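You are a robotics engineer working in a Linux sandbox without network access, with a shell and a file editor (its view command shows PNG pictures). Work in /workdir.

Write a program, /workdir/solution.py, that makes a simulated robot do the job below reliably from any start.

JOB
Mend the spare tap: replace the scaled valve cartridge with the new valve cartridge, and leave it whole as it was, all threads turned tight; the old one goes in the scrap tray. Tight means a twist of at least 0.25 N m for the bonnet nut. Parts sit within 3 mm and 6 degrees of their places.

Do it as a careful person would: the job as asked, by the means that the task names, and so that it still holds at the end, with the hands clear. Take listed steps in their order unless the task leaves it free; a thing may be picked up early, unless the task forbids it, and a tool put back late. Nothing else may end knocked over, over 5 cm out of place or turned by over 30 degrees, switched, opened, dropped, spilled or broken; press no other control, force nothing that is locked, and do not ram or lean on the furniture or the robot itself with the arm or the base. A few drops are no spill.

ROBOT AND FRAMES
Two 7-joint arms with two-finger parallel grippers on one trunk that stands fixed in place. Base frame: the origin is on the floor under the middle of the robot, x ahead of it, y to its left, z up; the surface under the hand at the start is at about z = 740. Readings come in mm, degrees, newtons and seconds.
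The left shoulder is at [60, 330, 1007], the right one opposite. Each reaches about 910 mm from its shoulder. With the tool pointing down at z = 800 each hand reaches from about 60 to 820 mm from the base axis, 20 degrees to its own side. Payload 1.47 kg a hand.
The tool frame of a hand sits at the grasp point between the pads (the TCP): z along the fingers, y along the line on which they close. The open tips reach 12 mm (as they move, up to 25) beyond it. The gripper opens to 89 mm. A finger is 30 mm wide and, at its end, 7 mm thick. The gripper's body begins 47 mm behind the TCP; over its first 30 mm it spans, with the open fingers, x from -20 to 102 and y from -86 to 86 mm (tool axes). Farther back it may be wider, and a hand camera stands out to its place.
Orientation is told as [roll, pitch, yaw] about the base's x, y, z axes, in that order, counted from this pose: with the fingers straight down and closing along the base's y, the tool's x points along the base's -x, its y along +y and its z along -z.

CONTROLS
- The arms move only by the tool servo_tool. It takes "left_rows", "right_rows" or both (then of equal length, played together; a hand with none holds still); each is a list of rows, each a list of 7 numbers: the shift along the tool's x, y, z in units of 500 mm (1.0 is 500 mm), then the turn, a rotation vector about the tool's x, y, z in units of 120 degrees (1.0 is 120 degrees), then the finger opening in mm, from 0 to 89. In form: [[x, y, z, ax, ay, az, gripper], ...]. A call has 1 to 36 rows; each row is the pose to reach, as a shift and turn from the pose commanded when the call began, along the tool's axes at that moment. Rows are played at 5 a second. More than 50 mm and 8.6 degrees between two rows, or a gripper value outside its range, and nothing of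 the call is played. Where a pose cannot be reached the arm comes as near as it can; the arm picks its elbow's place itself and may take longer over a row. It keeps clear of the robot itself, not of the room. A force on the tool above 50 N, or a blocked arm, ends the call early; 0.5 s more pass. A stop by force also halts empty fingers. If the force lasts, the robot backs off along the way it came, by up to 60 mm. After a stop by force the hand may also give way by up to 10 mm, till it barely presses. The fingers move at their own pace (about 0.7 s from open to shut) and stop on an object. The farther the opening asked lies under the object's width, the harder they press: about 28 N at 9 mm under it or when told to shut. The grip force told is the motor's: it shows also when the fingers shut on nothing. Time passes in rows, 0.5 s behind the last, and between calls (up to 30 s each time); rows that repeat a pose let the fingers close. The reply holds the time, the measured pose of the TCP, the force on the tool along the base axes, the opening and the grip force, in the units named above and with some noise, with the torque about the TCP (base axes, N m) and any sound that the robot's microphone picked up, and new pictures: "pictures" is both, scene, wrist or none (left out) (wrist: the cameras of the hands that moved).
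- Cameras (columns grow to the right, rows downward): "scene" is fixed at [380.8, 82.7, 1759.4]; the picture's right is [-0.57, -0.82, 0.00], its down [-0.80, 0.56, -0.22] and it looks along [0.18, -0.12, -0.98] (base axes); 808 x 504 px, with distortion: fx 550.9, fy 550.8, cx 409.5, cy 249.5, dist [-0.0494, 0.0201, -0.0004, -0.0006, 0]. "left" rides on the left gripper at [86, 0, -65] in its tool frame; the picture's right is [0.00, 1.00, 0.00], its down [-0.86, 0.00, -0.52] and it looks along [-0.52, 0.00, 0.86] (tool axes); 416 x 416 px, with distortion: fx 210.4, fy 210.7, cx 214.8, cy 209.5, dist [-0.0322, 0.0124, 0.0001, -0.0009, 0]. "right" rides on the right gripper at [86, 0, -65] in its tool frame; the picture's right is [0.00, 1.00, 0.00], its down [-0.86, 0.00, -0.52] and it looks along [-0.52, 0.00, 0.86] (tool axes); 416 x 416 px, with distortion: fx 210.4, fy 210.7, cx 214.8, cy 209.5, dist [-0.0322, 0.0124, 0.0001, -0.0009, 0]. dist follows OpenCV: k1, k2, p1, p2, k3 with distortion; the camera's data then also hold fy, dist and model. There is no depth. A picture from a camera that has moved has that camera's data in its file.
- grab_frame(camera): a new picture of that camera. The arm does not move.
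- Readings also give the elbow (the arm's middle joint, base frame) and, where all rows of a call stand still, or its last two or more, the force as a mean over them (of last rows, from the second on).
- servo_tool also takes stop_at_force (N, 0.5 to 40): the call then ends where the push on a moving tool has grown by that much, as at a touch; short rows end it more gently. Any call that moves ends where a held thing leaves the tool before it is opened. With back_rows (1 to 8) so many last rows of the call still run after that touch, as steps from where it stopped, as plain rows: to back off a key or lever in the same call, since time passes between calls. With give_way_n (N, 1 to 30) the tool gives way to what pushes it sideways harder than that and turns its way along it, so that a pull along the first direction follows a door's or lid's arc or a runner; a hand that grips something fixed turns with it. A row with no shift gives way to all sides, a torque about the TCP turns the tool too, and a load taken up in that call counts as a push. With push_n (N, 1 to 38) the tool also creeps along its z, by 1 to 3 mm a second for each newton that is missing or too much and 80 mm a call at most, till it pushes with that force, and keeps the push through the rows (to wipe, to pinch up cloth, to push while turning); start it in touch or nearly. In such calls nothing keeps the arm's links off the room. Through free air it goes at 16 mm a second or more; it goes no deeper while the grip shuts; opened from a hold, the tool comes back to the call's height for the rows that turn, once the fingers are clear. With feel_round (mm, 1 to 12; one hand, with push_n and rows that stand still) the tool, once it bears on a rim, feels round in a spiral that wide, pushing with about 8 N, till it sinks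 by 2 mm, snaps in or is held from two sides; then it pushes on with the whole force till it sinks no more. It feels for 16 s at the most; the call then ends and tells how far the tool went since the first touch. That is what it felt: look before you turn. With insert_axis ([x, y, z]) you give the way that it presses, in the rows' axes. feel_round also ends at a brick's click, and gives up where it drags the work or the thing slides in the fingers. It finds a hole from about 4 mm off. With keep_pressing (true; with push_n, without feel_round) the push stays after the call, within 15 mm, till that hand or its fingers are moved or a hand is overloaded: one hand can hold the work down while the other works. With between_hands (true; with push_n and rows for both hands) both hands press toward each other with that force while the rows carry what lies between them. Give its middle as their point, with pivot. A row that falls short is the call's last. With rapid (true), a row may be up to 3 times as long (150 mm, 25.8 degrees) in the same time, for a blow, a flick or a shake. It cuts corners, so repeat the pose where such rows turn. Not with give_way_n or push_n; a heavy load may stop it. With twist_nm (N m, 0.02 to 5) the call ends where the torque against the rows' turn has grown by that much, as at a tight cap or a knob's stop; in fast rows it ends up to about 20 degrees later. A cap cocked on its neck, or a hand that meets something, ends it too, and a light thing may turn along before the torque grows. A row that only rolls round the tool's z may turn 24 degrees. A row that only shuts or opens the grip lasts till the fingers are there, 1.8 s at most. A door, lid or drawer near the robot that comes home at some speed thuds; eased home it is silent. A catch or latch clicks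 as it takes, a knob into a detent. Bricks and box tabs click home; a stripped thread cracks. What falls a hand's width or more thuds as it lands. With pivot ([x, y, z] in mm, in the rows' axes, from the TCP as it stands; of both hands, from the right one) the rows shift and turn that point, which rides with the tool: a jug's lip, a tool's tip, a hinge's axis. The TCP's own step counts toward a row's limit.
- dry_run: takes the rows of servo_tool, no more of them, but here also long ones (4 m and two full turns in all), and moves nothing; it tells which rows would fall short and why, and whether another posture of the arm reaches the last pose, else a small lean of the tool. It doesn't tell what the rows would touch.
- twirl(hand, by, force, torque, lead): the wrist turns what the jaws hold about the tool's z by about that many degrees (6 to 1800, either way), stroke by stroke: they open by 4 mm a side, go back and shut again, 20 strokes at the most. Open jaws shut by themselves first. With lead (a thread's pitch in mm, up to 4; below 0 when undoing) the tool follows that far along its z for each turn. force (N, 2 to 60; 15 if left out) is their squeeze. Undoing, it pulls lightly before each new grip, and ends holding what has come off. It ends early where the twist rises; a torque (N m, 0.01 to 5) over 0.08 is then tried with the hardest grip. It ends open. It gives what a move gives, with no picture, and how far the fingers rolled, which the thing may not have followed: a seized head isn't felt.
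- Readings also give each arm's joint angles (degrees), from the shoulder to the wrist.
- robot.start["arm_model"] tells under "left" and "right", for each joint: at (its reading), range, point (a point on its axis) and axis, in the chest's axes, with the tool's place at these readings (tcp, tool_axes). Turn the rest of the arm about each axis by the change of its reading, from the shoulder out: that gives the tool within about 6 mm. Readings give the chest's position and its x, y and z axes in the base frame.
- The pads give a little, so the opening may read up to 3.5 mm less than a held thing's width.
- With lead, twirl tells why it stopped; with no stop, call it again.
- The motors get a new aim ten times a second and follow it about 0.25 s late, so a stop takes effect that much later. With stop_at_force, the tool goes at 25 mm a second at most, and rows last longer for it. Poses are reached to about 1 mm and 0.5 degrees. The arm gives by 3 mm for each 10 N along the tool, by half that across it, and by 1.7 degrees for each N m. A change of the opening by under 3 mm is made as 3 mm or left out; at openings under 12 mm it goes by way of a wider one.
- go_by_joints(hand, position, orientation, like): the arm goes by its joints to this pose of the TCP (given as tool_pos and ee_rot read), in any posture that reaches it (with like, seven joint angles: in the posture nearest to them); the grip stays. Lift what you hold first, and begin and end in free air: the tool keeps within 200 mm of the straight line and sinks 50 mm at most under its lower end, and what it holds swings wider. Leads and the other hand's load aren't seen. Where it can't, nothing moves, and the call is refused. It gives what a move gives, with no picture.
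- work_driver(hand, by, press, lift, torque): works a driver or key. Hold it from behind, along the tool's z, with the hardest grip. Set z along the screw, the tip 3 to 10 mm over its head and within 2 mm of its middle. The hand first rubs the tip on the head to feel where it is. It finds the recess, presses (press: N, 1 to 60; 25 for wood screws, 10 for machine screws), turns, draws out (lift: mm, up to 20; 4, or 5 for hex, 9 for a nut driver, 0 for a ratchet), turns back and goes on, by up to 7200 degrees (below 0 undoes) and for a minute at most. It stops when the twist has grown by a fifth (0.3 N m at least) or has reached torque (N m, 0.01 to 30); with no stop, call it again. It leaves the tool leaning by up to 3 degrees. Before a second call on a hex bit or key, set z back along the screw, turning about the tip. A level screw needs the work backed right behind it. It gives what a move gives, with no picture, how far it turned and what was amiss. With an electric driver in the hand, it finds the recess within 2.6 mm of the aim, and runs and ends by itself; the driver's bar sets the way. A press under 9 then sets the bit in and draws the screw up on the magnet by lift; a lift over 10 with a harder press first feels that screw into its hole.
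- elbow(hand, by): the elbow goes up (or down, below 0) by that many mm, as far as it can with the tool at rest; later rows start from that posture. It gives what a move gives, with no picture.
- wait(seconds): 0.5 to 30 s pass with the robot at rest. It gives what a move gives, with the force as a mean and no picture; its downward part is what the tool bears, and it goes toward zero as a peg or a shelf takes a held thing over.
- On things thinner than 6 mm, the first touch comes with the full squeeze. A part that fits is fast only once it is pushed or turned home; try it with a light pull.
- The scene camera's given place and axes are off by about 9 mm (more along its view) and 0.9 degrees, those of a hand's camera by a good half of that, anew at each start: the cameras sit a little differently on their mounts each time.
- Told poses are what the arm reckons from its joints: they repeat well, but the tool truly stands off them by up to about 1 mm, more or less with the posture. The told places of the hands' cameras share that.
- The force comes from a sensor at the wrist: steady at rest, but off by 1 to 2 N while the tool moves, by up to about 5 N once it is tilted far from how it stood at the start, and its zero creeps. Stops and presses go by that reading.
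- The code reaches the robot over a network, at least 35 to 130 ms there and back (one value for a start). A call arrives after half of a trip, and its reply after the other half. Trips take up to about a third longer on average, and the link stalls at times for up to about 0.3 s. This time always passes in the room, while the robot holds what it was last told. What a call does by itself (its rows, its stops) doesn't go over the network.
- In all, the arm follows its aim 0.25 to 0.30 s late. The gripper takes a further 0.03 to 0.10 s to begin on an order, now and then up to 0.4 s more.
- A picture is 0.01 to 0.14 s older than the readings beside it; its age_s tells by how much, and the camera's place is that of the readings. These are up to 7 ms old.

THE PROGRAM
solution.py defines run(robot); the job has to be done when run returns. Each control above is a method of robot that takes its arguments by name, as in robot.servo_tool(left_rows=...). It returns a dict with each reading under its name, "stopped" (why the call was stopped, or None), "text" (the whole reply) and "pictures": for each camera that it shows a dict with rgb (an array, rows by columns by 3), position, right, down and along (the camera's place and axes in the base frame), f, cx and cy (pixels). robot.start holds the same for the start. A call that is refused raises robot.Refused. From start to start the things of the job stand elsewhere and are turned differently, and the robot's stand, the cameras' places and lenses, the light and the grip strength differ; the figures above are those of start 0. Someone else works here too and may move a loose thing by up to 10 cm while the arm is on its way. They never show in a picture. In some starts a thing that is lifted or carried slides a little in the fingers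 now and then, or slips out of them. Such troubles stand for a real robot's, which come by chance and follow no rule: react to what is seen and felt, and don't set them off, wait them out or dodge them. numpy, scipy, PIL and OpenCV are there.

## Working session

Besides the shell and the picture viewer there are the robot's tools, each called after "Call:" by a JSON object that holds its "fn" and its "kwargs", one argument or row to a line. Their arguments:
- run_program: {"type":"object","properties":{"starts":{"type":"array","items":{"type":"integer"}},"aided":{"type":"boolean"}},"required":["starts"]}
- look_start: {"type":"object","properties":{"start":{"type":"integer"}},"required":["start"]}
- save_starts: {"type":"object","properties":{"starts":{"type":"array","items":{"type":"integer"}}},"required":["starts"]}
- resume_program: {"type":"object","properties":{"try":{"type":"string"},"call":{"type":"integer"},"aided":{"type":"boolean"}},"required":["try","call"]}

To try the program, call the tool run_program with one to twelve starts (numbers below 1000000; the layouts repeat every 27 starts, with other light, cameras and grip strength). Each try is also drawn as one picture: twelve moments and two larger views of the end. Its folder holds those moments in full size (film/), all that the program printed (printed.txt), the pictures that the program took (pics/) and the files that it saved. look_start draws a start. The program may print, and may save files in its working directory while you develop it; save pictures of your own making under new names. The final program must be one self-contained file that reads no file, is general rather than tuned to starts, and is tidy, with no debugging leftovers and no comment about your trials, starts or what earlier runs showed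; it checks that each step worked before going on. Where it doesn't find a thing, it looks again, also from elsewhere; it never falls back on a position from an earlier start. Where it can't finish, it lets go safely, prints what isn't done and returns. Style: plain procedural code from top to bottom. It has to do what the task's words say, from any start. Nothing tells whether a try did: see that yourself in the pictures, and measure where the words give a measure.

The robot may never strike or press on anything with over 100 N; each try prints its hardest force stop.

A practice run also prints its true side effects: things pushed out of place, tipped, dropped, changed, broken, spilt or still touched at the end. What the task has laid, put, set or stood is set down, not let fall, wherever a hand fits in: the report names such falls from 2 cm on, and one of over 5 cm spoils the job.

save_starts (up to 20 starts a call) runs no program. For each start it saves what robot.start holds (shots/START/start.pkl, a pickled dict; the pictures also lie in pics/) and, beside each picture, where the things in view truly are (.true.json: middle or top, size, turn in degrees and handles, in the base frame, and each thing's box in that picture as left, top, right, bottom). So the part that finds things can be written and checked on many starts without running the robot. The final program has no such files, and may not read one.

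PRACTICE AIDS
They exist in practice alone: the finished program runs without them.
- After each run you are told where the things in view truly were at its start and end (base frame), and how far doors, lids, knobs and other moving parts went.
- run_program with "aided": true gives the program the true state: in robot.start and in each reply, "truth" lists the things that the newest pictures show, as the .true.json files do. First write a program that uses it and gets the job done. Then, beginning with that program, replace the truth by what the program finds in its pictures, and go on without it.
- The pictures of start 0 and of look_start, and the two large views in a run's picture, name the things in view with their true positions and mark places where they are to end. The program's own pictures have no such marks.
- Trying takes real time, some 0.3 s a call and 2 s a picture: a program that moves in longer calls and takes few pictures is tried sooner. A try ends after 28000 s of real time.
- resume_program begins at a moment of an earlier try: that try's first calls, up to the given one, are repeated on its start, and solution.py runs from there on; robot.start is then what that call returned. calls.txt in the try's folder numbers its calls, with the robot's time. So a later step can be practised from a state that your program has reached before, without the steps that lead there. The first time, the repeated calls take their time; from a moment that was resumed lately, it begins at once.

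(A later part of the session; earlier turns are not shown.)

View /workdir/view/a.png

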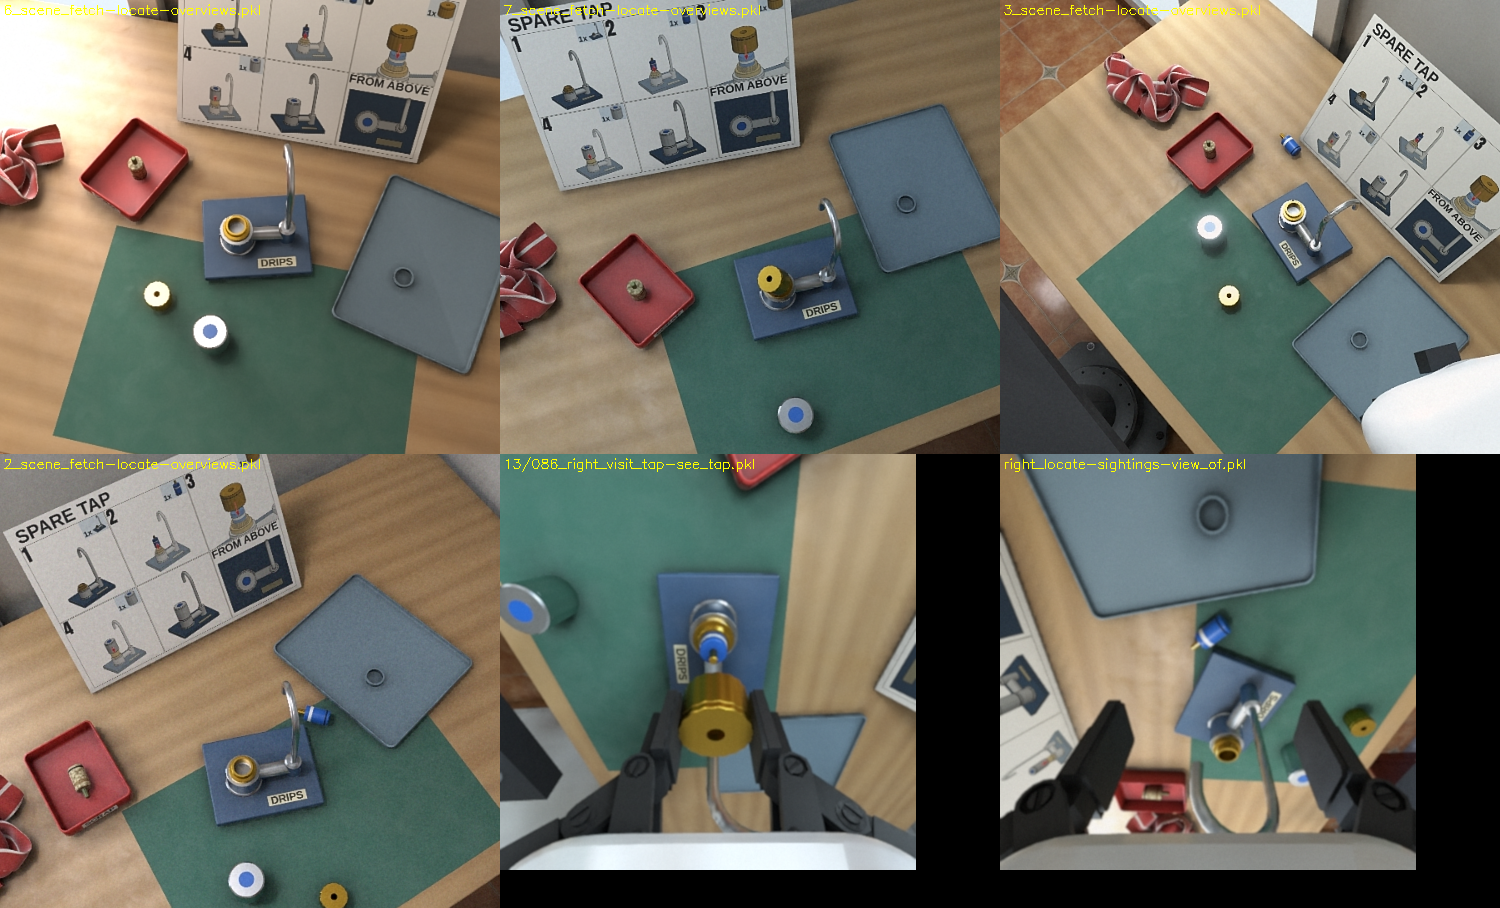

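```bash
cd /workdir; ls; ls dev; cat dev/build.sh; wc -l dev/p*.py; cat dev/p3_job.py
```

```text
dev
pics
runs
shots
solution.py
start0
view
a1.py
a2.py
build.sh
cam.py
e1.py
e10.py
e11.py
e12.py
e2.py
e3.py
e4.py
e5.py
e6.py
e7.py
e8.py
e9.py
ed.py
g1.py
g2.py
g3.py
g4.py
g5.py
hf.py
hooks.py
hooks_crowd.py
hooks_cycle.py
hooks_drop.py
hooks_near.py
hooks_slide.py
hooks_twist.py
lib.py
main.py
mont.py
p1_old.py
p1_see.py
p2_move.py
p3_job.py
rv.py
sc.py
seg.sh
show.sh
st.py
t1.py
t10.py
t2.py
t3.py
t4.py
t5.py
t6.py
t7.py
t8.py
t9.py
truth.py
x1.py
#!/bin/bash
cd /workdir; cat dev/p1_see.py dev/p2_move.py dev/p3_job.py > dev/main.py
cat dev/main.py "$@" > solution.py; python3 -c "import ast;ast.parse(open('/workdir/solution.py').read())"
  251 dev/p1_old.py
  254 dev/p1_see.py
  445 dev/p2_move.py
  571 dev/p3_job.py
 1521 total


# ---------------------------------------------------------------- picking up and setting down

def stands(name):
    return things[name][1][2, 2] > 0.9


def grip_point(name, yaw, tilt, shift):
    """Where to grip a loose part, by shift from its middle toward the yaw."""
    part, (middle, frame) = PARTS[name], things[name]
    lying = abs(frame[2, 2]) < 0.5
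    rise = 0 if lying else part['hold'] * (1 if tilt == 0 else 0.45)
    fingers = FINGER_TIP * np.cos(np.radians(tilt)) + 15 * abs(np.sin(np.radians(tilt)))
    if tilt == TIPPING:
        shift -= max(0, 29 - (part['length'] / 2 if lying else part['radius']))
    return at_height(middle, max(middle[2] + rise, floor_at(middle) + fingers + 1)) + shift * toward(yaw)


def grip_width(name, frame, yaw):
    """A part's width between the fingers: its length if they take it by its ends."""
    return PARTS[name]['length'] if abs(frame[:, 2] @ toward(yaw + 90)) > 0.7 else 2 * PARTS[name]['radius']


def choose_grip(hand, name, tilt, shifts):
    """The best (yaw, tilt, shift) at which this hand can take a loose part, if there is one."""
    middle, frame = things[name]
    liked = arm_bearing(hand, middle) + 180 if tilt else tap_yaw() + bearing(frame[:, 0]) * (name == 'head')
    if abs(frame[2, 2]) > 0.5:
        yaws = liked + np.arange(0, 360, 15)
    else:
        yaws = bearing(frame[:, 2]) + np.array([180] if tilt == TIPPING else [180, 0, 90, 270])
    balls, options = obstacles(skip=name), []
    for yaw, shift in itertools.product(yaws, shifts):
        way = grip_point(name, yaw, tilt, shift) + np.outer([0, 15, 35, LIFT], UP)
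        gap = clearance(way, yaw, tilt, hand_boxes(grip_width(name, frame, yaw) + SLACK), balls).min()
        reached = spare_reach(hand, way, yaw, tilt).min() > 0 and 25 < wrist_turn(hand, middle, yaw) < 335
        failed = any(apart(place, middle) < 10 and abs(toward(yaw) @ toward(angle)) > 0.9
                     for place, angle in state['missed'])
        if gap > 0 and reached and in_bounds(way[0], yaw, tilt) and not failed:
            cost = abs((yaw - liked + 180) % 360 - 180) + 5 * abs(shift) - 20 * min(gap, 15)
            options.append((cost + 200 * abs(frame[:, 2] @ toward(yaw + 90)), (yaw, tilt, shift)))
    return min(options, default=(0, None))[1]


def recheck(hand, name, span):
    """Looks at a loose part once more and notes where it is; gives how far off it was.

    A close neighbour may hide some of the part or be taken for it.
    """
    view, (before, frame) = look(hand), things[name]
    on_end = abs(frame[2, 2]) > 0.5
    least = SEEN[name] * (1.8 if name == 'head' and stands(name) else 0.85)
    if len(parts_near(before, 85)) > 1:
        span, least = min(span, 10), 0.7 * least
    score, middle, frame = fit([view], name, before, frame, [span, span, 0], 0 if on_end else 15)
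    if score < least:
        missing[name] = things.pop(name)[0]
        raise Setback(f'the {LABELS[name]} is not where it was')
    things[name] = middle, frame
    if name == 'nut' and on_end and height(hand) > middle[2] + 50 and abs(pose(hand)[2]) < 5:
        flipped = fit([view], name, middle, frame @ turned([0, 1, 0], 180), [6, 6, 0])
        if flipped[0] > score + 0.04:
            things[name] = flipped[1:]
            raise Setback('the bonnet nut stands the other way up')
    return apart(before, middle)


def take_hold(hand, name, middle, frame):
    """Shuts the fingers on a part and tells whether they hold it."""
    state['tare'], opening = force(hand), state['opening'][hand]
    set_opening(hand, 0)
    width, tool = readings[hand + '_width'], hand_frame(hand)
    if not -4 < width - grip_width(name, frame, pose(hand)[1]) < 2:
        set_opening(hand, opening)
        return False
    held[hand] = name, tool.T @ (middle - pose(hand)[0]) * [1, 0, 1], tool.T @ frame, width
    return True


def pick(hand, name, tilt, shifts=(0, 9, -9)):
    """Takes a loose part with this tilt; tells whether this hand has a way to do so."""
    for _ in range(3):
        grip = choose_grip(hand, name, tilt, shifts)
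        if grip is None:
            return False
        yaw = grip[0]
        set_opening(hand, grip_width(name, things[name][1], yaw) + SLACK)
        travel(hand, grip_point(name, *grip) + LIFT * UP, yaw, tilt)
        if recheck(hand, name, 40 if stands(name) else 12) < 6:
            break
    point = grip_point(name, *grip)
    move(hand, point + LIFT * UP, yaw, tilt, within=1.5)
    lower(hand, point[2])
    blocked = height(hand) > point[2] + 6
    if not blocked and stands(name):
        recheck(hand, name, 6)
    if blocked or not take_hold(hand, name, *things[name]):
        missing[name] = things.pop(name)[0]
        state['missed'].append((missing[name], yaw))
        raise Setback(f'the fingers missed the {LABELS[name]}')
    del things[name]
    nudge(hand, LIFT * UP)
    return True


def release_point(hand, spots, yaw, tilt):
    """Where the tool is when the part that it holds rests on these spots."""
    name, offset, frame, _ = held[hand]
    tool = tool_frame(yaw, tilt)
    steep = abs((tool @ frame)[2, 2])
    rise = steep * PARTS[name]['length'] / 2 + np.sqrt(abs(1 - steep ** 2)) * PARTS[name]['radius']
    return spots + rise * UP - tool @ offset


def set_down(hand, spot, yaw, tilt):
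    """Lowers the held part till it touches. An early touch counts when it comes alike twice: the part hangs low."""
    name, offset, frame, width = held[hand]
    point = release_point(hand, spot, yaw, tilt)
    travel(hand, point + LIFT * UP, yaw, tilt)
    lower(hand, point[2] - 10)
    early, before = height(hand) - point[2], state['early']
    state['early'] = early
    if early > 18 and abs(early - before) > 5:
        state['taken'].append((spot, 60))
        raise Setback(f'the {LABELS[name]} touches down too soon')
    tool = tool_frame(yaw, tilt)
    things[name] = at_height(pose(hand)[0] + tool @ offset, (point + tool @ offset)[2]), tool @ frame
    del held[hand]
    fallen.discard(name)
    set_opening(hand, width + SLACK)
    nudge(hand, LIFT * UP)
    if 0.2 < abs(things[name][1][2, 2]) < 0.98:
        missing[name] = things.pop(name)[0]
    else:
        recheck(hand, name, 12)


def park(hand, tilt, next_hand):
    """Sets the held part down on a free spot, on the mat if possible, that next_hand reaches too."""
    name = held[hand][0]
    spots, on_mat, on_bare = state['bench']
    upright = (tool_frame(0, tilt) @ held[hand][2])[2, 2] > 0.9
    usable = (on_bare > 35) & (spare_reach(next_hand, spots + 120 * UP, 0, 0) > 15)
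    for spot, radius in state['taken']:
        usable &= np.linalg.norm(spots - spot, axis=1) > radius
    spots, on_mat, on_bare = spots[usable], on_mat[usable], on_bare[usable]
    boxes, balls = hand_boxes(held[hand][3] + SLACK), obstacles()
    room = (np.linalg.norm((balls[:, :3] - spots[:, None])[..., :2], axis=2) - balls[:, 3]).min(1)
    from_hand, *from_shoulders = (np.linalg.norm((spots - point)[:, :2], axis=1)
                                  for point in (pose(hand)[0], *SHOULDERS.values()))
    lacks = (60 - on_mat, 80 - on_bare, (90 if upright else 130) - room, 430 - np.minimum(*from_shoulders))
    plain = from_hand / 2 + np.array([4, 4, 3, 2]) @ np.maximum(lacks, 0)
    if upright and tilt < 50:
        yaws = pose(hand)[1] + np.array([0, 30, -30, 60, -60, 90, -90])
    else:
        endwise = abs(held[hand][2][1, 2]) > 0.7
        yaws = arm_bearing(hand, BENCH) + np.array([180, 155, 205] if endwise else [90, 270, 115, 245])
    options = []
    for index, yaw in enumerate(yaws):
        points = release_point(hand, spots, yaw, tilt)
        gap = np.minimum(*(clearance(points + z * UP, yaw, tilt, boxes, balls) for z in (0, LIFT)))
        turn = (yaw - bearing((points - SHOULDERS[hand]).T)) % 360
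        good = (gap > 12) & (spare_reach(hand, points + LIFT * UP, yaw, tilt) > 10) & (abs(turn - 180) < 145)
        costs = plain + 10 * index + 4 * np.maximum(35 - gap, 0)
        options += [(cost, tuple(spot), yaw) for cost, spot in zip(costs[good], spots[good])]
    if not options:
        raise Failure(f'there is no free spot for the {LABELS[name]}')
    _, spot, yaw = min(options)
    set_down(hand, np.array(spot), yaw, tilt)


def shift_part(name, next_hand):
    """Moves a loose part to a roomy spot; tells whether a hand could take it.

    A part that doesn't stand is tipped toward upright on the way, unless it may be leaning on a rim.
    """
    tilts = [0, 30, 45, -25, 60]
    if name != 'old' and not stands(name):
        tilts.insert(len(tilts) if len(floors_near(things[name][0], 28)) > 1 else 0, TIPPING)
    for tilt, hand in itertools.product(tilts, (next_hand, OTHER[next_hand])):
        place = at_height(things[name][0], TABLE)
        if pick(hand, name, tilt):
            if tilt != TIPPING:
                state['taken'].append((place, 60))
            park(hand, 60 if tilt == TIPPING else tilt, next_hand)
            return True
    return False


def bring_within_reach(name, next_hand):
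    """Moves a loose part to where next_hand can take it, after the neighbours that hem it in."""
    if shift_part(name, next_hand):
        return
    state['taken'].append((at_height(things[name][0], TABLE), 130))
    for other in parts_near(things[name][0], 120):
        if other not in (name, 'old') and shift_part(other, next_hand) and shift_part(name, next_hand):
            return
    raise Failure(f'no hand can take the {LABELS[name]} where it lies')


def fetch(hand, name):
    """Takes a loose part upright into this hand."""
    for _ in range(7):
        if name in missing:
            locate(name)
        if stands(name) and pick(hand, name, 0, shifts=[0]):
            return
        bring_within_reach(name, hand)
    raise Failure(f'the {LABELS[name]} could not be stood up')


# ---------------------------------------------------------------- work on the tap

def worker():
    """The hand that works on the tap: the same as before, unless only the other one reaches it."""
    own, other = (spare_reach(hand, tap_point(), 0, 0) for hand in (state['worker'], OTHER[state['worker']]))
    if own < 0 and other > own + 10:
        state['worker'] = OTHER[state['worker']]
    return state['worker']


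def over_tap(hand, x=0.0, y=0.0):
    """A point high enough, as far as the arm reaches, for a part that hangs low to pass over the tap."""
    z = next((z for z in (HOVER + 30, HOVER + 15) if spare_reach(hand, tap_point(z=z), 0, 0) > 0), HOVER)
    return tap_point(x, y, z)


def check_hold(hand, view):
    """Measures how far the held part has slid in the fingers."""
    name, offset, frame, width = held[hand]
    point, tool = pose(hand)[0], hand_frame(hand)
    score, middle, _ = fit([view], name, point + tool @ (offset + 10 * UP), tool @ frame, [0, 0, 24], axes=tool)
    if score > SEEN[name]:
        held[hand] = name, tool.T @ (middle - point), frame, width
    if score < SEEN[name] or abs(held[hand][1][2] - PARTS[name]['hold']) > 8:
        raise Setback(f'the {LABELS[name]} has shifted in the fingers')


def see_tap(hand):
    """Notes where the tap is now; gives the picture and how far its spout has gone."""
    view, before = look(hand), tap_point(80)
    if hand in held:
        check_hold(hand, view)
    middle, frame = things['plate']
    found = fit([view], 'plate', middle, frame, [60, 60, 0], 12)
    if found[0] < SEEN['plate']:
        found = fit([view], 'plate', middle, frame, [130, 130, 0], 60)
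    if found[0] < SEEN['plate']:
        missing['plate'] = middle
        raise Setback('the tap is not where it was')
    things['plate'] = found[1:]
    return view, apart(before, tap_point(80))


def visit_tap(hand):
    """Brings the hand over the tap's axis, from the side away from the spout; gives its picture."""
    for _ in range(3):
        travel(hand, over_tap(hand, *STAND_OFF), tap_yaw())
        if see_tap(hand)[1] < 40:
            break
    if worker() != hand:
        raise Setback(f'the tap is out of the {hand} hand\'s reach')
    for _ in range(3):
        move(hand, over_tap(hand), tap_yaw())
        view, moved = see_tap(hand)
        if moved < 8:
            return view
    raise Setback('the tap does not stay in place')


def leave_tap(hand):
    nudge(hand, UP * (over_tap(hand)[2] - height(hand)))
    move(hand, over_tap(hand, *STAND_OFF), tap_yaw())


def learn_axis(view):
    """Takes the tap's axis, counted from its plate, from the middle of the head."""
    score, middle, _ = fit([view], 'head', tap_point(z=PARTS['head']['seat']), np.eye(3), [8, 8, 0])
    if score > 2 * SEEN['head']:
        state['axis'] = things['plate'][1].T @ (middle - things['plate'][0]) * [1, 1, 0]


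def stroke_ends(hand):
    """The least and greatest yaw at which the hand is clear of the spout and of the wrist's stops."""
    arm, turn = arm_bearing(hand, tap_point()), wrist_turn(hand, tap_point(), tap_yaw())
    return arm + max(turn - 52, 25), arm + min(turn + 52, 335)


def stroke(hand, start, end, pace, **options):
    """Lets go of the nut, goes to the yaw start, grips it again and turns it to end, following the thread."""
    (point, yaw, _), frame = pose(hand), hand_frame(hand)
    back = np.linspace(0, start - yaw, 7)
    rows = [(point, frame @ turned(UP, -angle), 52) for angle in (*back, back[-1])]
    play(hand, rows + [(*rows[-1][:2], 0)])
    (point, yaw, _), frame = pose(hand), hand_frame(hand)
    angles = np.linspace(0, end - yaw, 2 + int(abs(end - yaw) / pace))
    rows = [(point + UP * angle * PITCH / 360, frame @ turned(UP, -angle), 0) for angle in angles[1:]]
    reply = play(hand, rows, **options)
    return abs(pose(hand)[1] - yaw), reply['stopped']


def unscrew(hand):
    """Turns the nut until a light pull lifts it."""
    low, high = stroke_ends(hand)
    for count in range(int(2200 / (high - low))):
        stroke(hand, low, high, 20 if count else 7)
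        yield_sideways(hand)
        before = height(hand)
        nudge(hand, 4 * UP)
        if height(hand) > before + 2.5 and force(hand)[2] - state['tare'][2] > -3.5:
            return
        nudge(hand, -4 * UP)
    raise Setback('the bonnet nut does not come off')


def pull(hand):
    """Pulls straight up, a little harder at each step, until the part comes free."""
    start = height(hand)
    for _ in range(30):
        yield_sideways(hand, 2)
        load = state['tare'][2] - force(hand)[2]
        if height(hand) > start + 6 and load < 4:
            return
        if load > 40 or height(hand) > start + 26:
            break
    nudge(hand, UP * (start - height(hand) - load / 2), stop_at_force=40)
    raise Setback('the part does not come off the tap')


def extract(name):
    """Takes a part off the tap and carries it clear; gives the hand."""
    hand, part = worker(), PARTS[name]
    set_opening(hand, part['opening'])
    view = visit_tap(hand)
    if name == 'head':
        learn_axis(view)
    move(hand, tap_point(), tap_yaw(), within=0.7)
    lower(hand, part['seat'] + part['hold'])
    if not take_hold(hand, name, tap_point(z=part['seat']), np.eye(3)):
        mounted.remove(name)
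        missing[name] = tap_point()
        raise Setback(f'the {LABELS[name]} is not on the tap')
    load = held.pop(hand)
    if name == 'nut':
        unscrew(hand)
    pull(hand)
    held[hand] = (name, part['hold'] * UP, *load[2:])
    mounted.remove(name)
    leave_tap(hand)
    return hand


def lower_onto_tap(hand):
    """Lowers the held part into its place, feeling for the way where it meets a rim."""
    name, offset = held[hand][:2]
    part = PARTS[name]
    seated = tap_point(z=part['seat']) - tool_frame(tap_yaw()) @ offset
    move(hand, at_height(seated, HOVER), tap_yaw(), within=0.6)
    state['tare'] = force(hand)
    for _ in range(3):
        lower(hand, seated[2] - 3)
        if height(hand) < seated[2] + part['engaged']:
            break
        nudge(hand, np.zeros(3), push_n=9, feel_round=4)
    if height(hand) > seated[2] + part['engaged'] + 3:
        raise Setback(f'the {LABELS[name]} does not go into its place')
    del held[hand]
    mounted.add(name)


def press_home(hand, name):
    """Presses a part down with the shut fingertips and checks that it is at its seat."""
    part = PARTS[name]
    home = part['seat'] + part['length'] / 2 + FINGER_TIP
    set_opening(hand, part['opening'])
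    move(hand, tap_point(z=home + part['engaged'] + 7), tap_yaw(), within=1)
    set_opening(hand, 0)
    state['tare'] = force(hand)
    lower(hand, home - 4)
    snapped = False
    for _ in range(20):
        snapped = 'snap' in yield_sideways(hand, -2.5)['text'] or snapped
        push = force(hand)[2] - state['tare'][2]
        if push > 36 or push > 12 and (snapped or name == 'new') and height(hand) < home + 2:
            break
    if abs(height(hand) - home) > 2.5:
        raise Setback(f'the {LABELS[name]} does not go home')
    nudge(hand, UP * push / 2)


def screw_tight(hand):
    """Runs the nut down its thread, then turns on in small steps until four readings show it tight."""
    low, high = stroke_ends(hand)
    set_opening(hand, 52)
    nudge(hand, UP * (PARTS['nut']['seat'] + PARTS['nut']['hold'] + 3 * PITCH - height(hand)))
    zero, total, stops, tight = readings[hand + '_moment'][2], 0.0, 0, 0
    while total < 1900 and stops < 5 and tight < 4:
        near = total + high - low > 950
        angle, stopped = stroke(hand, high, low, 4 if near else 12, twist_nm=0.15 if near else 0.25)
        total, stops = total + angle, stops + bool(stopped)
        for _ in range(24 if stopped else 0):
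            if tight == 4 or pose(hand)[1] < low - 6:
                break
            nudge(hand, np.zeros(3), -1.5)
            tight += readings[hand + '_moment'][2] - zero > TIGHT
        if tight < 4:
            yield_sideways(hand)
    if tight < 2 or total < 800:
        raise Setback('the bonnet nut does not run down its thread and get tight')


# ---------------------------------------------------------------- the job

def scrap_pose(hand, tilts):
    """A spot in the tray with the yaw and tilt at which this hand reaches it, if it does."""
    middle = at_height(things['tray'][0], OBLONGS['tray']['floor'])
    arm = arm_bearing(hand, middle)
    boxes, balls = hand_boxes(PARTS['old']['length'] + SLACK), obstacles(skip='old')
    for tilt, nearer, turn in itertools.product(tilts, (0, 20), (180, 210, 150, 240, 120, 270, 90)):
        spot, yaw = middle - nearer * toward(arm), arm + turn
        way = spot + np.outer([35, 110], UP)
        if spare_reach(hand, way, yaw, tilt).min() > 5 and clearance(way, yaw, tilt, boxes, balls).min() > 3:
            return spot, yaw, tilt
    return None


def put_in_tray(hand, tilts):
    for _ in range(3):
        place = scrap_pose(hand, tilts)
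        if place is None:
            raise Setback(f'the scrap tray is out of the {hand} hand\'s reach')
        travel(hand, place[0] + 110 * UP, *place[1:])
        view, before = look(hand), things['tray'][0]
        found = fit([view], 'tray', *things['tray'], [40, 40, 0], 10)
        if found[0] < 0.8 * SEEN['tray']:
            found = search(view, 'tray', before, 160)
        if found[0] < 0.8 * SEEN['tray']:
            break
        things['tray'] = found[1:]
        if apart(before, found[1]) < 35 and scrap_pose(hand, tilts):
            return set_down(hand, *scrap_pose(hand, tilts))
    missing['tray'] = things['tray'][0]
    raise Setback('the scrap tray is not where it was')


def take_off(name):
    """Takes a part off the tap and sets it aside; the old cartridge goes straight to the tray if in reach."""
    if name not in mounted:
        return locate(name) if name in missing else None
    hand = extract(name)
    if name == 'old' and scrap_pose(hand, (0,)):
        put_in_tray(hand, (0,))
    else:
        park(hand, 0, 'left' if name == 'old' else hand)


def scrap(name):
    """Sets the old cartridge down in the tray; one that has fallen in is picked up and set down again."""
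    for _ in range(5):
        if name in missing:
            locate(name)
        inside = lies_in('tray', things[name][0])
        if inside and name not in fallen:
            return
        hand = min(HOMES, key=lambda each: apart(SHOULDERS[each], things['tray'][0]))
        place = scrap_pose(hand, (0, 30, 45, 55))
        if place is None:
            raise Failure('no hand reaches the scrap tray')
        if any(pick(hand, name, tilt) for tilt in ([place[2]] if stands(name) else [0, place[2]])):
            put_in_tray(hand, (place[2], 45, 55))
        elif inside:
            return
        else:
            bring_within_reach(name, hand)
    raise Failure('the old cartridge does not stay in the scrap tray')


def put_on(name):
    hand = worker()
    if name in mounted:
        extract(name)
    else:
        fetch(hand, name)
    visit_tap(hand)
    lower_onto_tap(hand)
    if name == 'nut':
        screw_tight(hand)
    else:
        press_home(hand, name)
    set_opening(hand, PARTS[name]['opening'] if name == 'nut' else 0)
    leave_tap(hand)


def let_go():
    """Lifts the working hand clear and sets down what it holds, standing or lying flat."""
    hand = state['busy']
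    if hand is None:
        return
    if hand not in held and readings[hand + '_grasp_force'] > 5:
        set_opening(hand, min(89, readings[hand + '_width'] + 20))
    if 'plate' in things and apart(pose(hand)[0], tap_point()) < 20 and height(hand) < HOVER + 40:
        leave_tap(hand)
    elif height(hand) < TABLE + 100:
        nudge(hand, UP * (TABLE + 110 - height(hand)))
    if hand in held:
        steepness = {tilt: abs(tool_frame(0, tilt) @ held[hand][2])[2, 2] for tilt in (0, 30, 45, 60, -25)}
        park(hand, next((tilt for tilt, steep in steepness.items() if not 0.04 < steep < 0.999), 0), hand)


def persist(step, name):
    """Does a step, and again after each setback."""
    for attempt in range(8):
        try:
            if attempt:
                let_go()
            if 'plate' in missing:
                find_tap()
            if 'tray' in missing:
                find_on_bench('tray')
            return step(name)
        except (Setback, state['robot'].Refused) as setback:
            print(f'Setback: {setback}.')
    raise Failure('it went wrong too often')


def survey(_):
    """Brings both hands to their places, calibrates their cameras and finds the things of the job."""
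    for hand in HOMES:
        rise(hand)
    for hand in sorted(HOMES, key=lambda each: -abs(pose(each)[0][1])):
        take_home_posture(hand)
    views = [look('scene')] + [calibrate(hand) for hand in HOMES]
    state['first view'] = views[0]
    map_bench(views)
    find_tap(views)
    find_on_bench('tray', views)
    find_on_bench('new', views)
    state['places'] = {name: things[name][0] for name in ('plate', 'tray', 'new')}


def run(robot):
    for record in (readings, state, things, held, mounted, fallen, missing):
        record.clear()
    readings.update(robot.start)
    mounted.update(('head', 'nut', 'old'))
    state.update(robot=robot, busy=None, worker='right', axis=-PLATE_MIDDLE, taken=[], missed=[],
                 early=0.0, tare=np.zeros(3), opening={hand: min(89, readings[hand + '_width']) for hand in HOMES},
                 lens={hand: CAMERA_PLACE for hand in HOMES}, places={'bench': BENCH})
    todo = [('find the tap, the scrap tray and the new cartridge', survey, None),
            ('pull the tap head off', take_off, 'head'),
            ('unscrew the bonnet nut', take_off, 'nut'),
            ('pull the old cartridge out', take_off, 'old'),
            ('put the old cartridge in the scrap tray', scrap, 'old'),
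            ('put the new cartridge in', put_on, 'new'),
            ('screw the bonnet nut on tight', put_on, 'nut'),
            ('press the tap head on', put_on, 'head')]
    try:
        while todo:
            persist(*todo[0][1:])
            print(f'Done: {todo.pop(0)[0]}.')
    except Failure as failure:
        print(f'Stopped: {failure}. Not done: ' + '; '.join(step[0] for step in todo) + '.')
    for _ in range(3):
        try:
            let_go()
            for hand in HOMES:
                rest(hand)
            return
        except (Setback, Failure, robot.Refused) as trouble:
            print(f'While withdrawing: {trouble}.')
```

```bash
cd /workdir; cat dev/p2_move.py
```

```text
# ---------------------------------------------------------------- the arms

def call(control, **arguments):
    reply = getattr(state['robot'], control)(**arguments)
    readings.update(reply)
    return reply


def arm_bearing(hand, point):
    return bearing(point - SHOULDERS[hand])


def wrist_turn(hand, point, yaw):
    """The wrist's turn: 180 with the camera away from the shoulder, its stops near 0 and 360."""
    return (yaw - arm_bearing(hand, point)) % 360


def pose(hand):
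    point = np.array(readings[hand + '_tool_pos'], float)
    _, tilt, yaw = readings[hand + '_ee_rot']
    return point, arm_bearing(hand, point) + wrist_turn(hand, point, yaw), tilt


def hand_frame(hand):
    roll, tilt, yaw = readings[hand + '_ee_rot']
    return tool_frame(yaw, tilt, roll)


def height(hand):
    return readings[hand + '_tool_pos'][2]


def force(hand):
    return np.array(readings[hand + '_contact_force'], float)


def spare_reach(hand, points, yaw, tilt):
    """How far the arm is from being stretched at these poses; below 0 it can't be there."""
    fingers = tool_frame(yaw, tilt)[:, 2]
    back = SHOULDERS[hand] - (points - 247 * fingers)
    sideways = back - (back @ fingers)[..., None] * fingers
    span = np.linalg.norm(back - 76 * sideways / np.linalg.norm(sideways, axis=-1, keepdims=True), axis=-1)
    return np.minimum(643 - span, span - 250)


def play(hand, rows, **options):
    """Plays rows of (point, frame, opening), and notices if a held part has been lost."""
    point, frame = pose(hand)[0], hand_frame(hand)
    table = np.array([[*frame.T @ (goal - point) / 500,
                       *Rotation.from_matrix(frame.T @ axes).as_rotvec(degrees=True) / 120, opening]
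                      for goal, axes, opening in rows])
    reply = call('servo_tool', **{hand + '_rows': table.tolist()}, **options)
    state['opening'][hand] = rows[-1][2]
    if hand in held and readings[hand + '_width'] < held[hand][3] - 8:
        name = held.pop(hand)[0]
        if apart(pose(hand)[0], tap_point()) < 20:
            mounted.add(name)
        else:
            missing[name] = pose(hand)[0]
            fallen.add(name)
        raise Setback(f'the {LABELS[name]} slipped out of the fingers')
    return reply


def set_opening(hand, opening):
    if abs(state['opening'][hand] - opening) > 1:
        play(hand, [(pose(hand)[0], hand_frame(hand), opening)])


def nudge(hand, shift, turn=0.0, pace=40.0, **options):
    """Shifts the hand's aim, by at most pace in a row, and turns it about the vertical."""
    point, frame, shift = pose(hand)[0], hand_frame(hand), np.asarray(shift, float)
    count = max(1, int(np.ceil(np.linalg.norm(shift) / pace)))
    rows = [(point + shift * k / count, turned(UP, turn * k / count) @ frame, state['opening'][hand])
            for k in range(1, count + 1)]
    return play(hand, rows + rows[-1:], **options)


def yield_sideways(hand, rise=0.0):
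    """A small step up or down that also gives way to sideways forces."""
    return nudge(hand, at_height(np.clip(0.25 * (force(hand) - state['tare']), -1.5, 1.5), rise))


def lower(hand, z):
    """Goes slowly straight down to z, or until a touch is felt twice at the same height."""
    for _ in range(6):
        before = height(hand)
        stopped = nudge(hand, UP * max(z - before, -80), pace=2.5, stop_at_force=3.5)['stopped']
        if before - height(hand) < 1 if stopped else before - z < 80:
            break


def between(start, goal):
    """Poses on the straight way from start to goal, one for each row."""
    count = max(1, int(np.ceil(max(np.linalg.norm(goal[0] - start[0]) / 40,
                                   (abs(goal[1] - start[1]) + abs(goal[2] - start[2])) / 7.5))))
    return [tuple(a + (b - a) * k / count for a, b in zip(start, goal)) for k in range(1, count + 1)]


def rise(hand):
    if height(hand) < TABLE + 340:
        nudge(hand, UP * (TABLE + 350 - height(hand)))


def take_home_posture(hand):
    """Goes by the joints to the hand's place, in the posture that has the most reach."""
    point, yaw = HOMES[hand]
    side = 1 if hand == 'right' else -1
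    like = [side * arm_bearing(hand, point), 10, 0, 85, 0, 85, side * (180 - wrist_turn(hand, point, yaw))]
    call('go_by_joints', hand=hand, position=point.tolist(), orientation=[0, 0, yaw], like=list(map(float, like)))


def move(hand, point, yaw, tilt=0.0, within=5.0):
    """Goes straight to a pose through free air; an arm that falls short or has flipped its wrist is set right."""
    goal = (point, arm_bearing(hand, point) + wrist_turn(hand, point, yaw), tilt)
    for _ in range(5):
        way = between(pose(hand), goal)[:20]
        reply = play(hand, [(p, tool_frame(y, t), state['opening'][hand]) for p, y, t in way])
        if reply['stopped'] or np.linalg.norm(force(hand)) > 12:
            raise Setback(f'the {hand} hand met something')
        off = np.linalg.norm(pose(hand)[0] - point)
        askew = Rotation.from_matrix(hand_frame(hand).T @ tool_frame(yaw, tilt)).magnitude()
        if off < within and np.degrees(askew) < max(within / 2, 0.4):
            break
    if off > 5 or np.degrees(askew) > 3 or tilt == 0 and readings[hand + '_joint angles'][5] < 0:
        rise(hand)
        take_home_posture(hand)
        raise Setback(f'the {hand} arm got into a cramped posture')


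# ---------------------------------------------------------------- keeping clear

def tap_yaw():
    return bearing(things['plate'][1][:, 0])


def tap_point(x=0.0, y=0.0, z=HOVER):
    middle, frame = things['plate']
    return at_height(middle + frame @ (state['axis'] + [x, y, 0]), z)


def tap_balls():
    """Balls (x, y, z, radius) that cover the tap's body, the parts on it and its spout."""
    top = [(70, 28), (90, 28)] if 'head' in mounted else [(70, 23), (85, 24)] if mounted else [(65, 22)]
    local = [(0, 0, *ball) for ball in ((25, 28), (50, 28), *top)] + [(x, 0, 30, 16) for x in (40, 60, 80)]
    local += [(80, y, z, 9) for y, low in ((0, 50), (70, 150)) for z in range(low, 171, 15)]
    local += [(80, 35 - 35 * np.cos(a), 170 + 35 * np.sin(a), 9) for a in np.linspace(0, np.pi, 9)]
    return np.array([[*tap_point(x, y, TABLE + z), radius] for x, y, z, radius in local])


def obstacles(skip=None):
    """Balls that cover the tap, the rims of its plate and of the trays, and the loose parts."""
    balls = list(tap_balls()) if 'plate' in things else [[*BENCH - 500 * UP, 0]]
    for name, (middle, frame) in things.items():
        if name in OBLONGS:
            rim = np.concatenate(oblong(-2 * UP, OBLONGS[name]['half'] - 2))
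            balls += [[*middle + frame @ point, 2] for point in rim]
        elif name != skip:
            end = frame[:, 2] * max(PARTS[name]['length'] / 2 - 0.7 * PARTS[name]['radius'], 0)
            balls += [[*middle + end * side, PARTS[name]['radius'] * 1.1] for side in (-1, 0, 1)]
    return np.array(balls)


def hand_boxes(opening, load=None):
    """Boxes (middle, half size) in the tool's frame that cover the hand and what it holds."""
    side = opening / 2
    boxes = [([0, 0, 7], [16, side + 8, 18]), ([0, 0, -22], [18, side + 25, 13]), ([0, 0, -58], [20, side + 46, 23]),
             ([0, 0, -104], [40, 55, 57]), ([-49, 0, -103], [11, 40, 25]), ([74, 0, -70], [36, 30, 26]),
             ([0, 0, -230], [55, 55, 70])]
    if load:
        part, along = PARTS[load[0]], np.abs(load[2][:, 2])
        boxes.append((load[1], along * part['length'] / 2 + np.sqrt(np.abs(1 - along ** 2)) * part['radius']))
    return np.array(boxes, float)


def clearance(points, yaw, tilt, boxes, balls):
    """The least gap between the hand at each of these points and the obstacles."""
    local = (balls[:, :3] - np.asarray(points)[..., None, :]) @ tool_frame(yaw, tilt)
    outside = np.maximum(np.abs(local[..., None, :] - boxes[:, 0]) - boxes[:, 1], 0)
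    return (np.linalg.norm(outside, axis=-1).min(-1) - balls[:, 3]).min(-1)


def in_bounds(point, yaw, tilt):
    """Whether the hand keeps near the job's things; farther out there may be a wall or the leaflet."""
    places = np.array(list(state['places'].values()))
    places[:, 0] = np.maximum(places[:, 0], np.median(places[:, 0]))
    ends = point + np.array([[0, 0, 25], [110, 0, -44], [0, 90, -58], [0, -90, -58]]) @ tool_frame(yaw, tilt).T
    beyond = ends - places[np.abs(places[:, 1] - ends[:, 1:2]).argmin(1)]
    return beyond[:, 0].max() < 160 and np.abs(beyond[:, 1]).max() < 340


def travel(hand, point, yaw, tilt=0.0):
    """Goes to a pose by the shortest way that keeps clear, after the other hand has withdrawn."""
    if state['busy'] == OTHER[hand]:
        rest(OTHER[hand])
    state['busy'] = hand
    start, goal = pose(hand), (point, arm_bearing(hand, point) + wrist_turn(hand, point, yaw), tilt)
    boxes, balls = hand_boxes(readings[hand + '_width'], held.get(hand)), obstacles()
    routes = [[goal]]
    top = max(start[0][2], point[2])
    for z in sorted({top, max(top, HOVER), max(top, TABLE + 290)}):
        halfway = (start[0] + point) / 2
        detours = [halfway + far * toward(angle) for far in (70, 140, 220) for angle in range(0, 360, 45)]
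        for via in [halfway] + [each for each in detours if in_bounds(each, 0, 0)]:
            up, over = (at_height(start[0], z), *start[1:]), (at_height(point, z), *goal[1:])
            for turn_by in (start, goal):
                middle = (at_height(via, z), *turn_by[1:])
                routes += [[middle, goal], [up, middle, over, goal]]

    def length(route):
        return sum(np.linalg.norm(b[0] - a[0]) + 10 for a, b in zip([start] + route, route))

    def gap(route):
        poses = [each for a, b in zip([start] + route, route) for each in between(a, b)]
        for each in poses[:-1]:
            if spare_reach(hand, *each) < 0 or not 12 < each[1] - arm_bearing(hand, each[0]) < 348:
                return -99
        return min(clearance(*each, boxes, balls) for each in poses)

    wanted = min(25, clearance(*start, boxes, balls) - 2, clearance(*goal, boxes, balls) - 2)
    routes.sort(key=length)
    route = next((each for each in routes if gap(each) >= wanted), None) or max(routes, key=gap)
    if gap(route) < min(wanted, 5):
        raise Setback(f'no clear way for the {hand} hand')
    for each in route:
        if len(between(pose(hand), each)) > 1 or np.linalg.norm(pose(hand)[0] - each[0]) > 2:
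            move(hand, *each)


def rest(hand):
    """Withdraws a hand to its place high at the side."""
    if state['busy'] == hand:
        travel(hand, *HOMES[hand])
        state['busy'] = None
        take_home_posture(hand)


# ---------------------------------------------------------------- finding things

def look(camera):
    picture = call('grab_frame', camera=camera)['pictures'][camera]
    if camera == 'scene':
        axes = np.stack([picture[key] for key in ('right', 'down', 'along')], 1)
        return prepare(picture, picture['position'], axes, fixed=True)
    point, frame = pose(camera)[0], hand_frame(camera)
    view = prepare(picture, point + frame @ state['lens'][camera], frame @ CAMERA_AXES)
    boxes = hand_boxes(readings[camera + '_width'], held.get(camera))
    for middle, half in (*boxes[:3], *boxes[7:]):
        corners = point + (middle + half * lattice(*[(-1, 1)] * 3).reshape(-1, 3)) @ frame.T
        cv2.fillConvexPoly(view['unhidden'], cv2.convexHull(project(view, corners).astype(np.int32)), 0)
    return view


def calibrate(hand):
    """Learns where a hand's camera truly sits from how it shows the open finger pads."""
    set_opening(hand, 89)
    point, yaw = HOMES[hand]
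    for turn in (0, 0.5, 1):
        if turn:
            travel(hand, point, yaw * (1 + turn))
        frame = hand_frame(hand)
        view = look(hand)
        score, seen, _ = fit([view], 'pads', pose(hand)[0], frame, [13, 13, 13], axes=frame)
        if score > SEEN['pads']:
            state['lens'][hand] = CAMERA_PLACE - frame.T @ (seen - pose(hand)[0])
            view['place'] = pose(hand)[0] + frame @ state['lens'][hand]
            return view
    raise Failure(f'the {hand} camera does not show the fingers')


def overviews():
    """Pictures of the whole bench, from one place after another."""
    for hand in HOMES:
        rest(hand)
        set_opening(hand, 89)
    yield look('scene')
    for hand, y in (('right', -40), ('right', -340), ('left', 240)):
        travel(hand, np.array([560.0, y, TABLE + 340]), 180, 30)
        yield look(hand)


def search(view, name, around=BENCH, span=520):
    """The best fit of the plate, a tray or the new cartridge in its holder, among the patches of its colour."""
    if name in OBLONGS:
        places = patches(view, name, at_height(around, OBLONGS[name]['top']), span, 4)
        fits = [fit([view], name, place, np.eye(3), [55, 55, 0], 180 if name == 'plate' else 90) for place in places]
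    else:
        standing = at_height(around, OBLONGS['spares']['floor'] + PARTS[name]['length'] / 2)
        places = [place for place in patches(view, name, standing, span, 4) if apart(place, things['plate'][0]) > 90]
        fits = [fit([view], name, place, np.eye(3), [15, 15, 0]) for place in places]
    return max(fits, key=lambda found: found[0], default=(0, None, None))


def find_on_bench(name, views=()):
    for view in itertools.chain(views, overviews()):
        score, middle, frame = search(view, name)
        if score > SEEN[name]:
            things[name] = middle, frame
            missing.pop(name, None)
            return view
    raise Failure(f'the {LABELS[name]} was not found')


def find_tap(views=()):
    """Finds the tap's plate; while the head is on, it tells which end of the plate is which."""
    view = find_on_bench('plate', views)
    if 'head' in mounted:
        middle, frame = things['plate']
        things['plate'] = middle, max((frame, turned(UP, 180) @ frame), key=lambda each: fit(
            [view], 'head', at_height(middle - each @ PLATE_MIDDLE, PARTS['head']['seat']), np.eye(3), [8, 8, 0])[0])


def map_bench(views):
    """For a lattice of spots: how deep each lies within the mat and within the bare bench top."""
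    spots = lattice(np.arange(200, 900, 5), np.arange(-600, 600, 5), [TABLE])[:, :, 0]

    def depth(*names):
        seen = np.max([sample(likeness(view, name), project(view, spots)) for view in views for name in names], 0)
        mask = cv2.morphologyEx((seen > 0.65).astype(np.uint8), cv2.MORPH_CLOSE, np.ones((3, 3), np.uint8))
        return 5 * cv2.distanceTransform(np.pad(mask, 1), cv2.DIST_L2, 5)[1:-1:4, 1:-1:4].ravel()

    state['bench'] = spots[::4, ::4].reshape(-1, 3), depth('mat'), depth('mat', 'wood')


def lies_in(name, point, margin=0.0):
    """Whether a point is over the plate or a tray, by a margin from its rim."""
    middle, frame = things[name]
    return bool((np.abs((frame.T @ (point - middle))[:2]) < OBLONGS[name]['half'] - margin).all())


def floor_at(point):
    return next((OBLONGS[name]['floor'] for name in OBLONGS if name in things and lies_in(name, point)), TABLE)


def floors_near(point, distance):
    return {floor_at(point + distance * toward(angle)) for angle in range(0, 360, 45)}


def viewpoint(hand, target, distance, unlike=None):
    """A pose with the target well in the camera's view, turned away from the yaw unlike."""
    boxes, balls = hand_boxes(89), obstacles()
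    options = []
    for tilt, extra, turn in itertools.product((0, 30), (0, 70, 150), range(45, 316, 30)):
        yaw = arm_bearing(hand, target) + turn
        sight = CAMERA_PLACE + (distance + extra) * np.array([-0.4, 0, 0.92])
        point = target - tool_frame(yaw, tilt) @ sight
        if spare_reach(hand, point, yaw, tilt) > 0 and 30 < wrist_turn(hand, point, yaw) < 330 \
                and in_bounds(point, yaw, tilt) and clearance(point, yaw, tilt, boxes, balls) > 25:
            swing = abs(turn - 180) / 4 if unlike is None else 2 * abs(abs((yaw - unlike + 180) % 360 - 180) - 120)
            options.append((extra + 2 * tilt + swing, (point, yaw, tilt)))
    return min(options, key=lambda option: option[0], default=(0, None))[1]


def view_of(target, distance, count=1):
    """Up to count pictures of a place from different sides, by whichever hand gets there."""
    for hand in sorted(HOMES, key=lambda each: apart(SHOULDERS[each], target) - 150 * (each == state['busy'])):
        views, place = [], viewpoint(hand, target, distance)
        while place and len(views) < count:
            set_opening(hand, 89)
            travel(hand, *place)
            views.append(look(hand))
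            place = viewpoint(hand, target, distance, place[1])
        if views:
            return views
    return []


def study(views, name, place, span):
    """The best fit of a part near a place: standing, lying or upside down, but not within the tap."""
    part, tap = PARTS[name], tap_balls()
    ways = [(part['length'] / 2, np.eye(3), 0)]
    ways += [(part['radius'], turned(UP, angle) @ turned([0, 1, 0], 90), 45) for angle in (0, 90, 180, 270)]
    if name in ('head', 'nut'):
        ways.append((part['length'] / 2, turned([0, 1, 0], 180), 0))
    fits = [fit(views, name, at_height(place, floor + z), frame, [span, span, 0], turn)
            for floor in floors_near(place, 15) for z, frame, turn in ways]
    fits = [found for found in fits if (np.linalg.norm(tap[:, :3] - found[1], axis=1) > tap[:, 3]).all()]
    return max(fits, key=lambda found: found[0], default=(0, place, None))


def changes(view, before):
    """Places where the bench differs between two pictures of the fixed camera."""
    gap = view['logs'] - before['logs']
    gap = np.linalg.norm(gap - np.median(gap, (0, 1)), axis=2)
    points = lattice(steps(330, 4), steps(560, 4), [18])[:, :, 0] + BENCH
    return peaks(cv2.GaussianBlur(sample(gap, project(view, points)), (0, 0), 3) - 0.08, points, 10, 50)


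def parts_near(point, distance):
    """The loose parts within a distance of a point, the nearest first."""
    gaps = {name: apart(things[name][0], point) for name in PARTS if name in things}
    return [name for name in sorted(gaps, key=gaps.get) if gaps[name] < distance]


def measure_trays(point):
    """Takes a close look at the trays that are near a point."""
    for name, around in (('tray', things['tray'][0]), ('spares', state['places']['new'])):
        if apart(point, around) < np.hypot(*OBLONGS[name]['half']) + 70 and (name == 'tray' or name not in things):
            for view in view_of(around, 330):
                found = fit([view], name, at_height(around, OBLONGS[name]['top']), np.eye(3), [60, 60, 0], 90)
                if found[0] > SEEN[name]:
                    things[name] = found[1:]


def sightings(view, name, tried):
    """Close looks at the places of an overview where a missing part may be, the likeliest first."""
    changed = changes(view, state['first view']) if view['fixed'] else []
    guesses = [study([view], name, place, 25) for place in patches(view, name, BENCH + 20 * UP, 520, 3) + changed]
    doubts = [0.4 * len(parts_near(place, 20)) + 0.15 * lies_in('plate', place) + apart(place, missing[name]) / 2000
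              - score for score, place, _ in guesses]
    found, limit = [], len(tried) + (6 if view['fixed'] else 2)
    for index in np.argsort(doubts):
        place = guesses[index][1]
        views = view_of(place, 200, 2) if all(apart(place, each) > 30 for each in tried) else []
        if not views:
            continue
        tried.append(place)
        score, middle, _ = study(views, name, place, 45)
        plain = any(apart(middle, each) < 35 for each in changed) and not parts_near(middle, 30)
        least = min(SEEN[name] + 0.12 * lies_in('plate', middle), SURE) if plain else SURE
        if score > least:
            found.append((score, middle, views))
        if score > min(least + 0.25, SURE + 0.1) or len(tried) == limit:
            break
    return found


def locate(name):
    """Finds a part that has been moved or has fallen, how it lies, and the parts that it may have pushed."""
    tried = []
    found = next(filter(None, (sightings(view, name, tried) for view in overviews())), None)
    if found is None:
        raise Failure(f'the {LABELS[name]} was not found')
    _, place, views = max(found, key=lambda sighting: sighting[0])
    for other in parts_near(place, 90):
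        score, middle, frame = fit(views, other, *things[other], [45, 45, 0])
        if score > SURE:
            things[other] = middle, frame
        if apart(things[other][0], place) < PARTS[name]['radius'] + 12:
            missing[other] = things.pop(other)[0]
    measure_trays(place)
    things[name] = study(views, name, place, 25)[1:]
    del missing[name]
```

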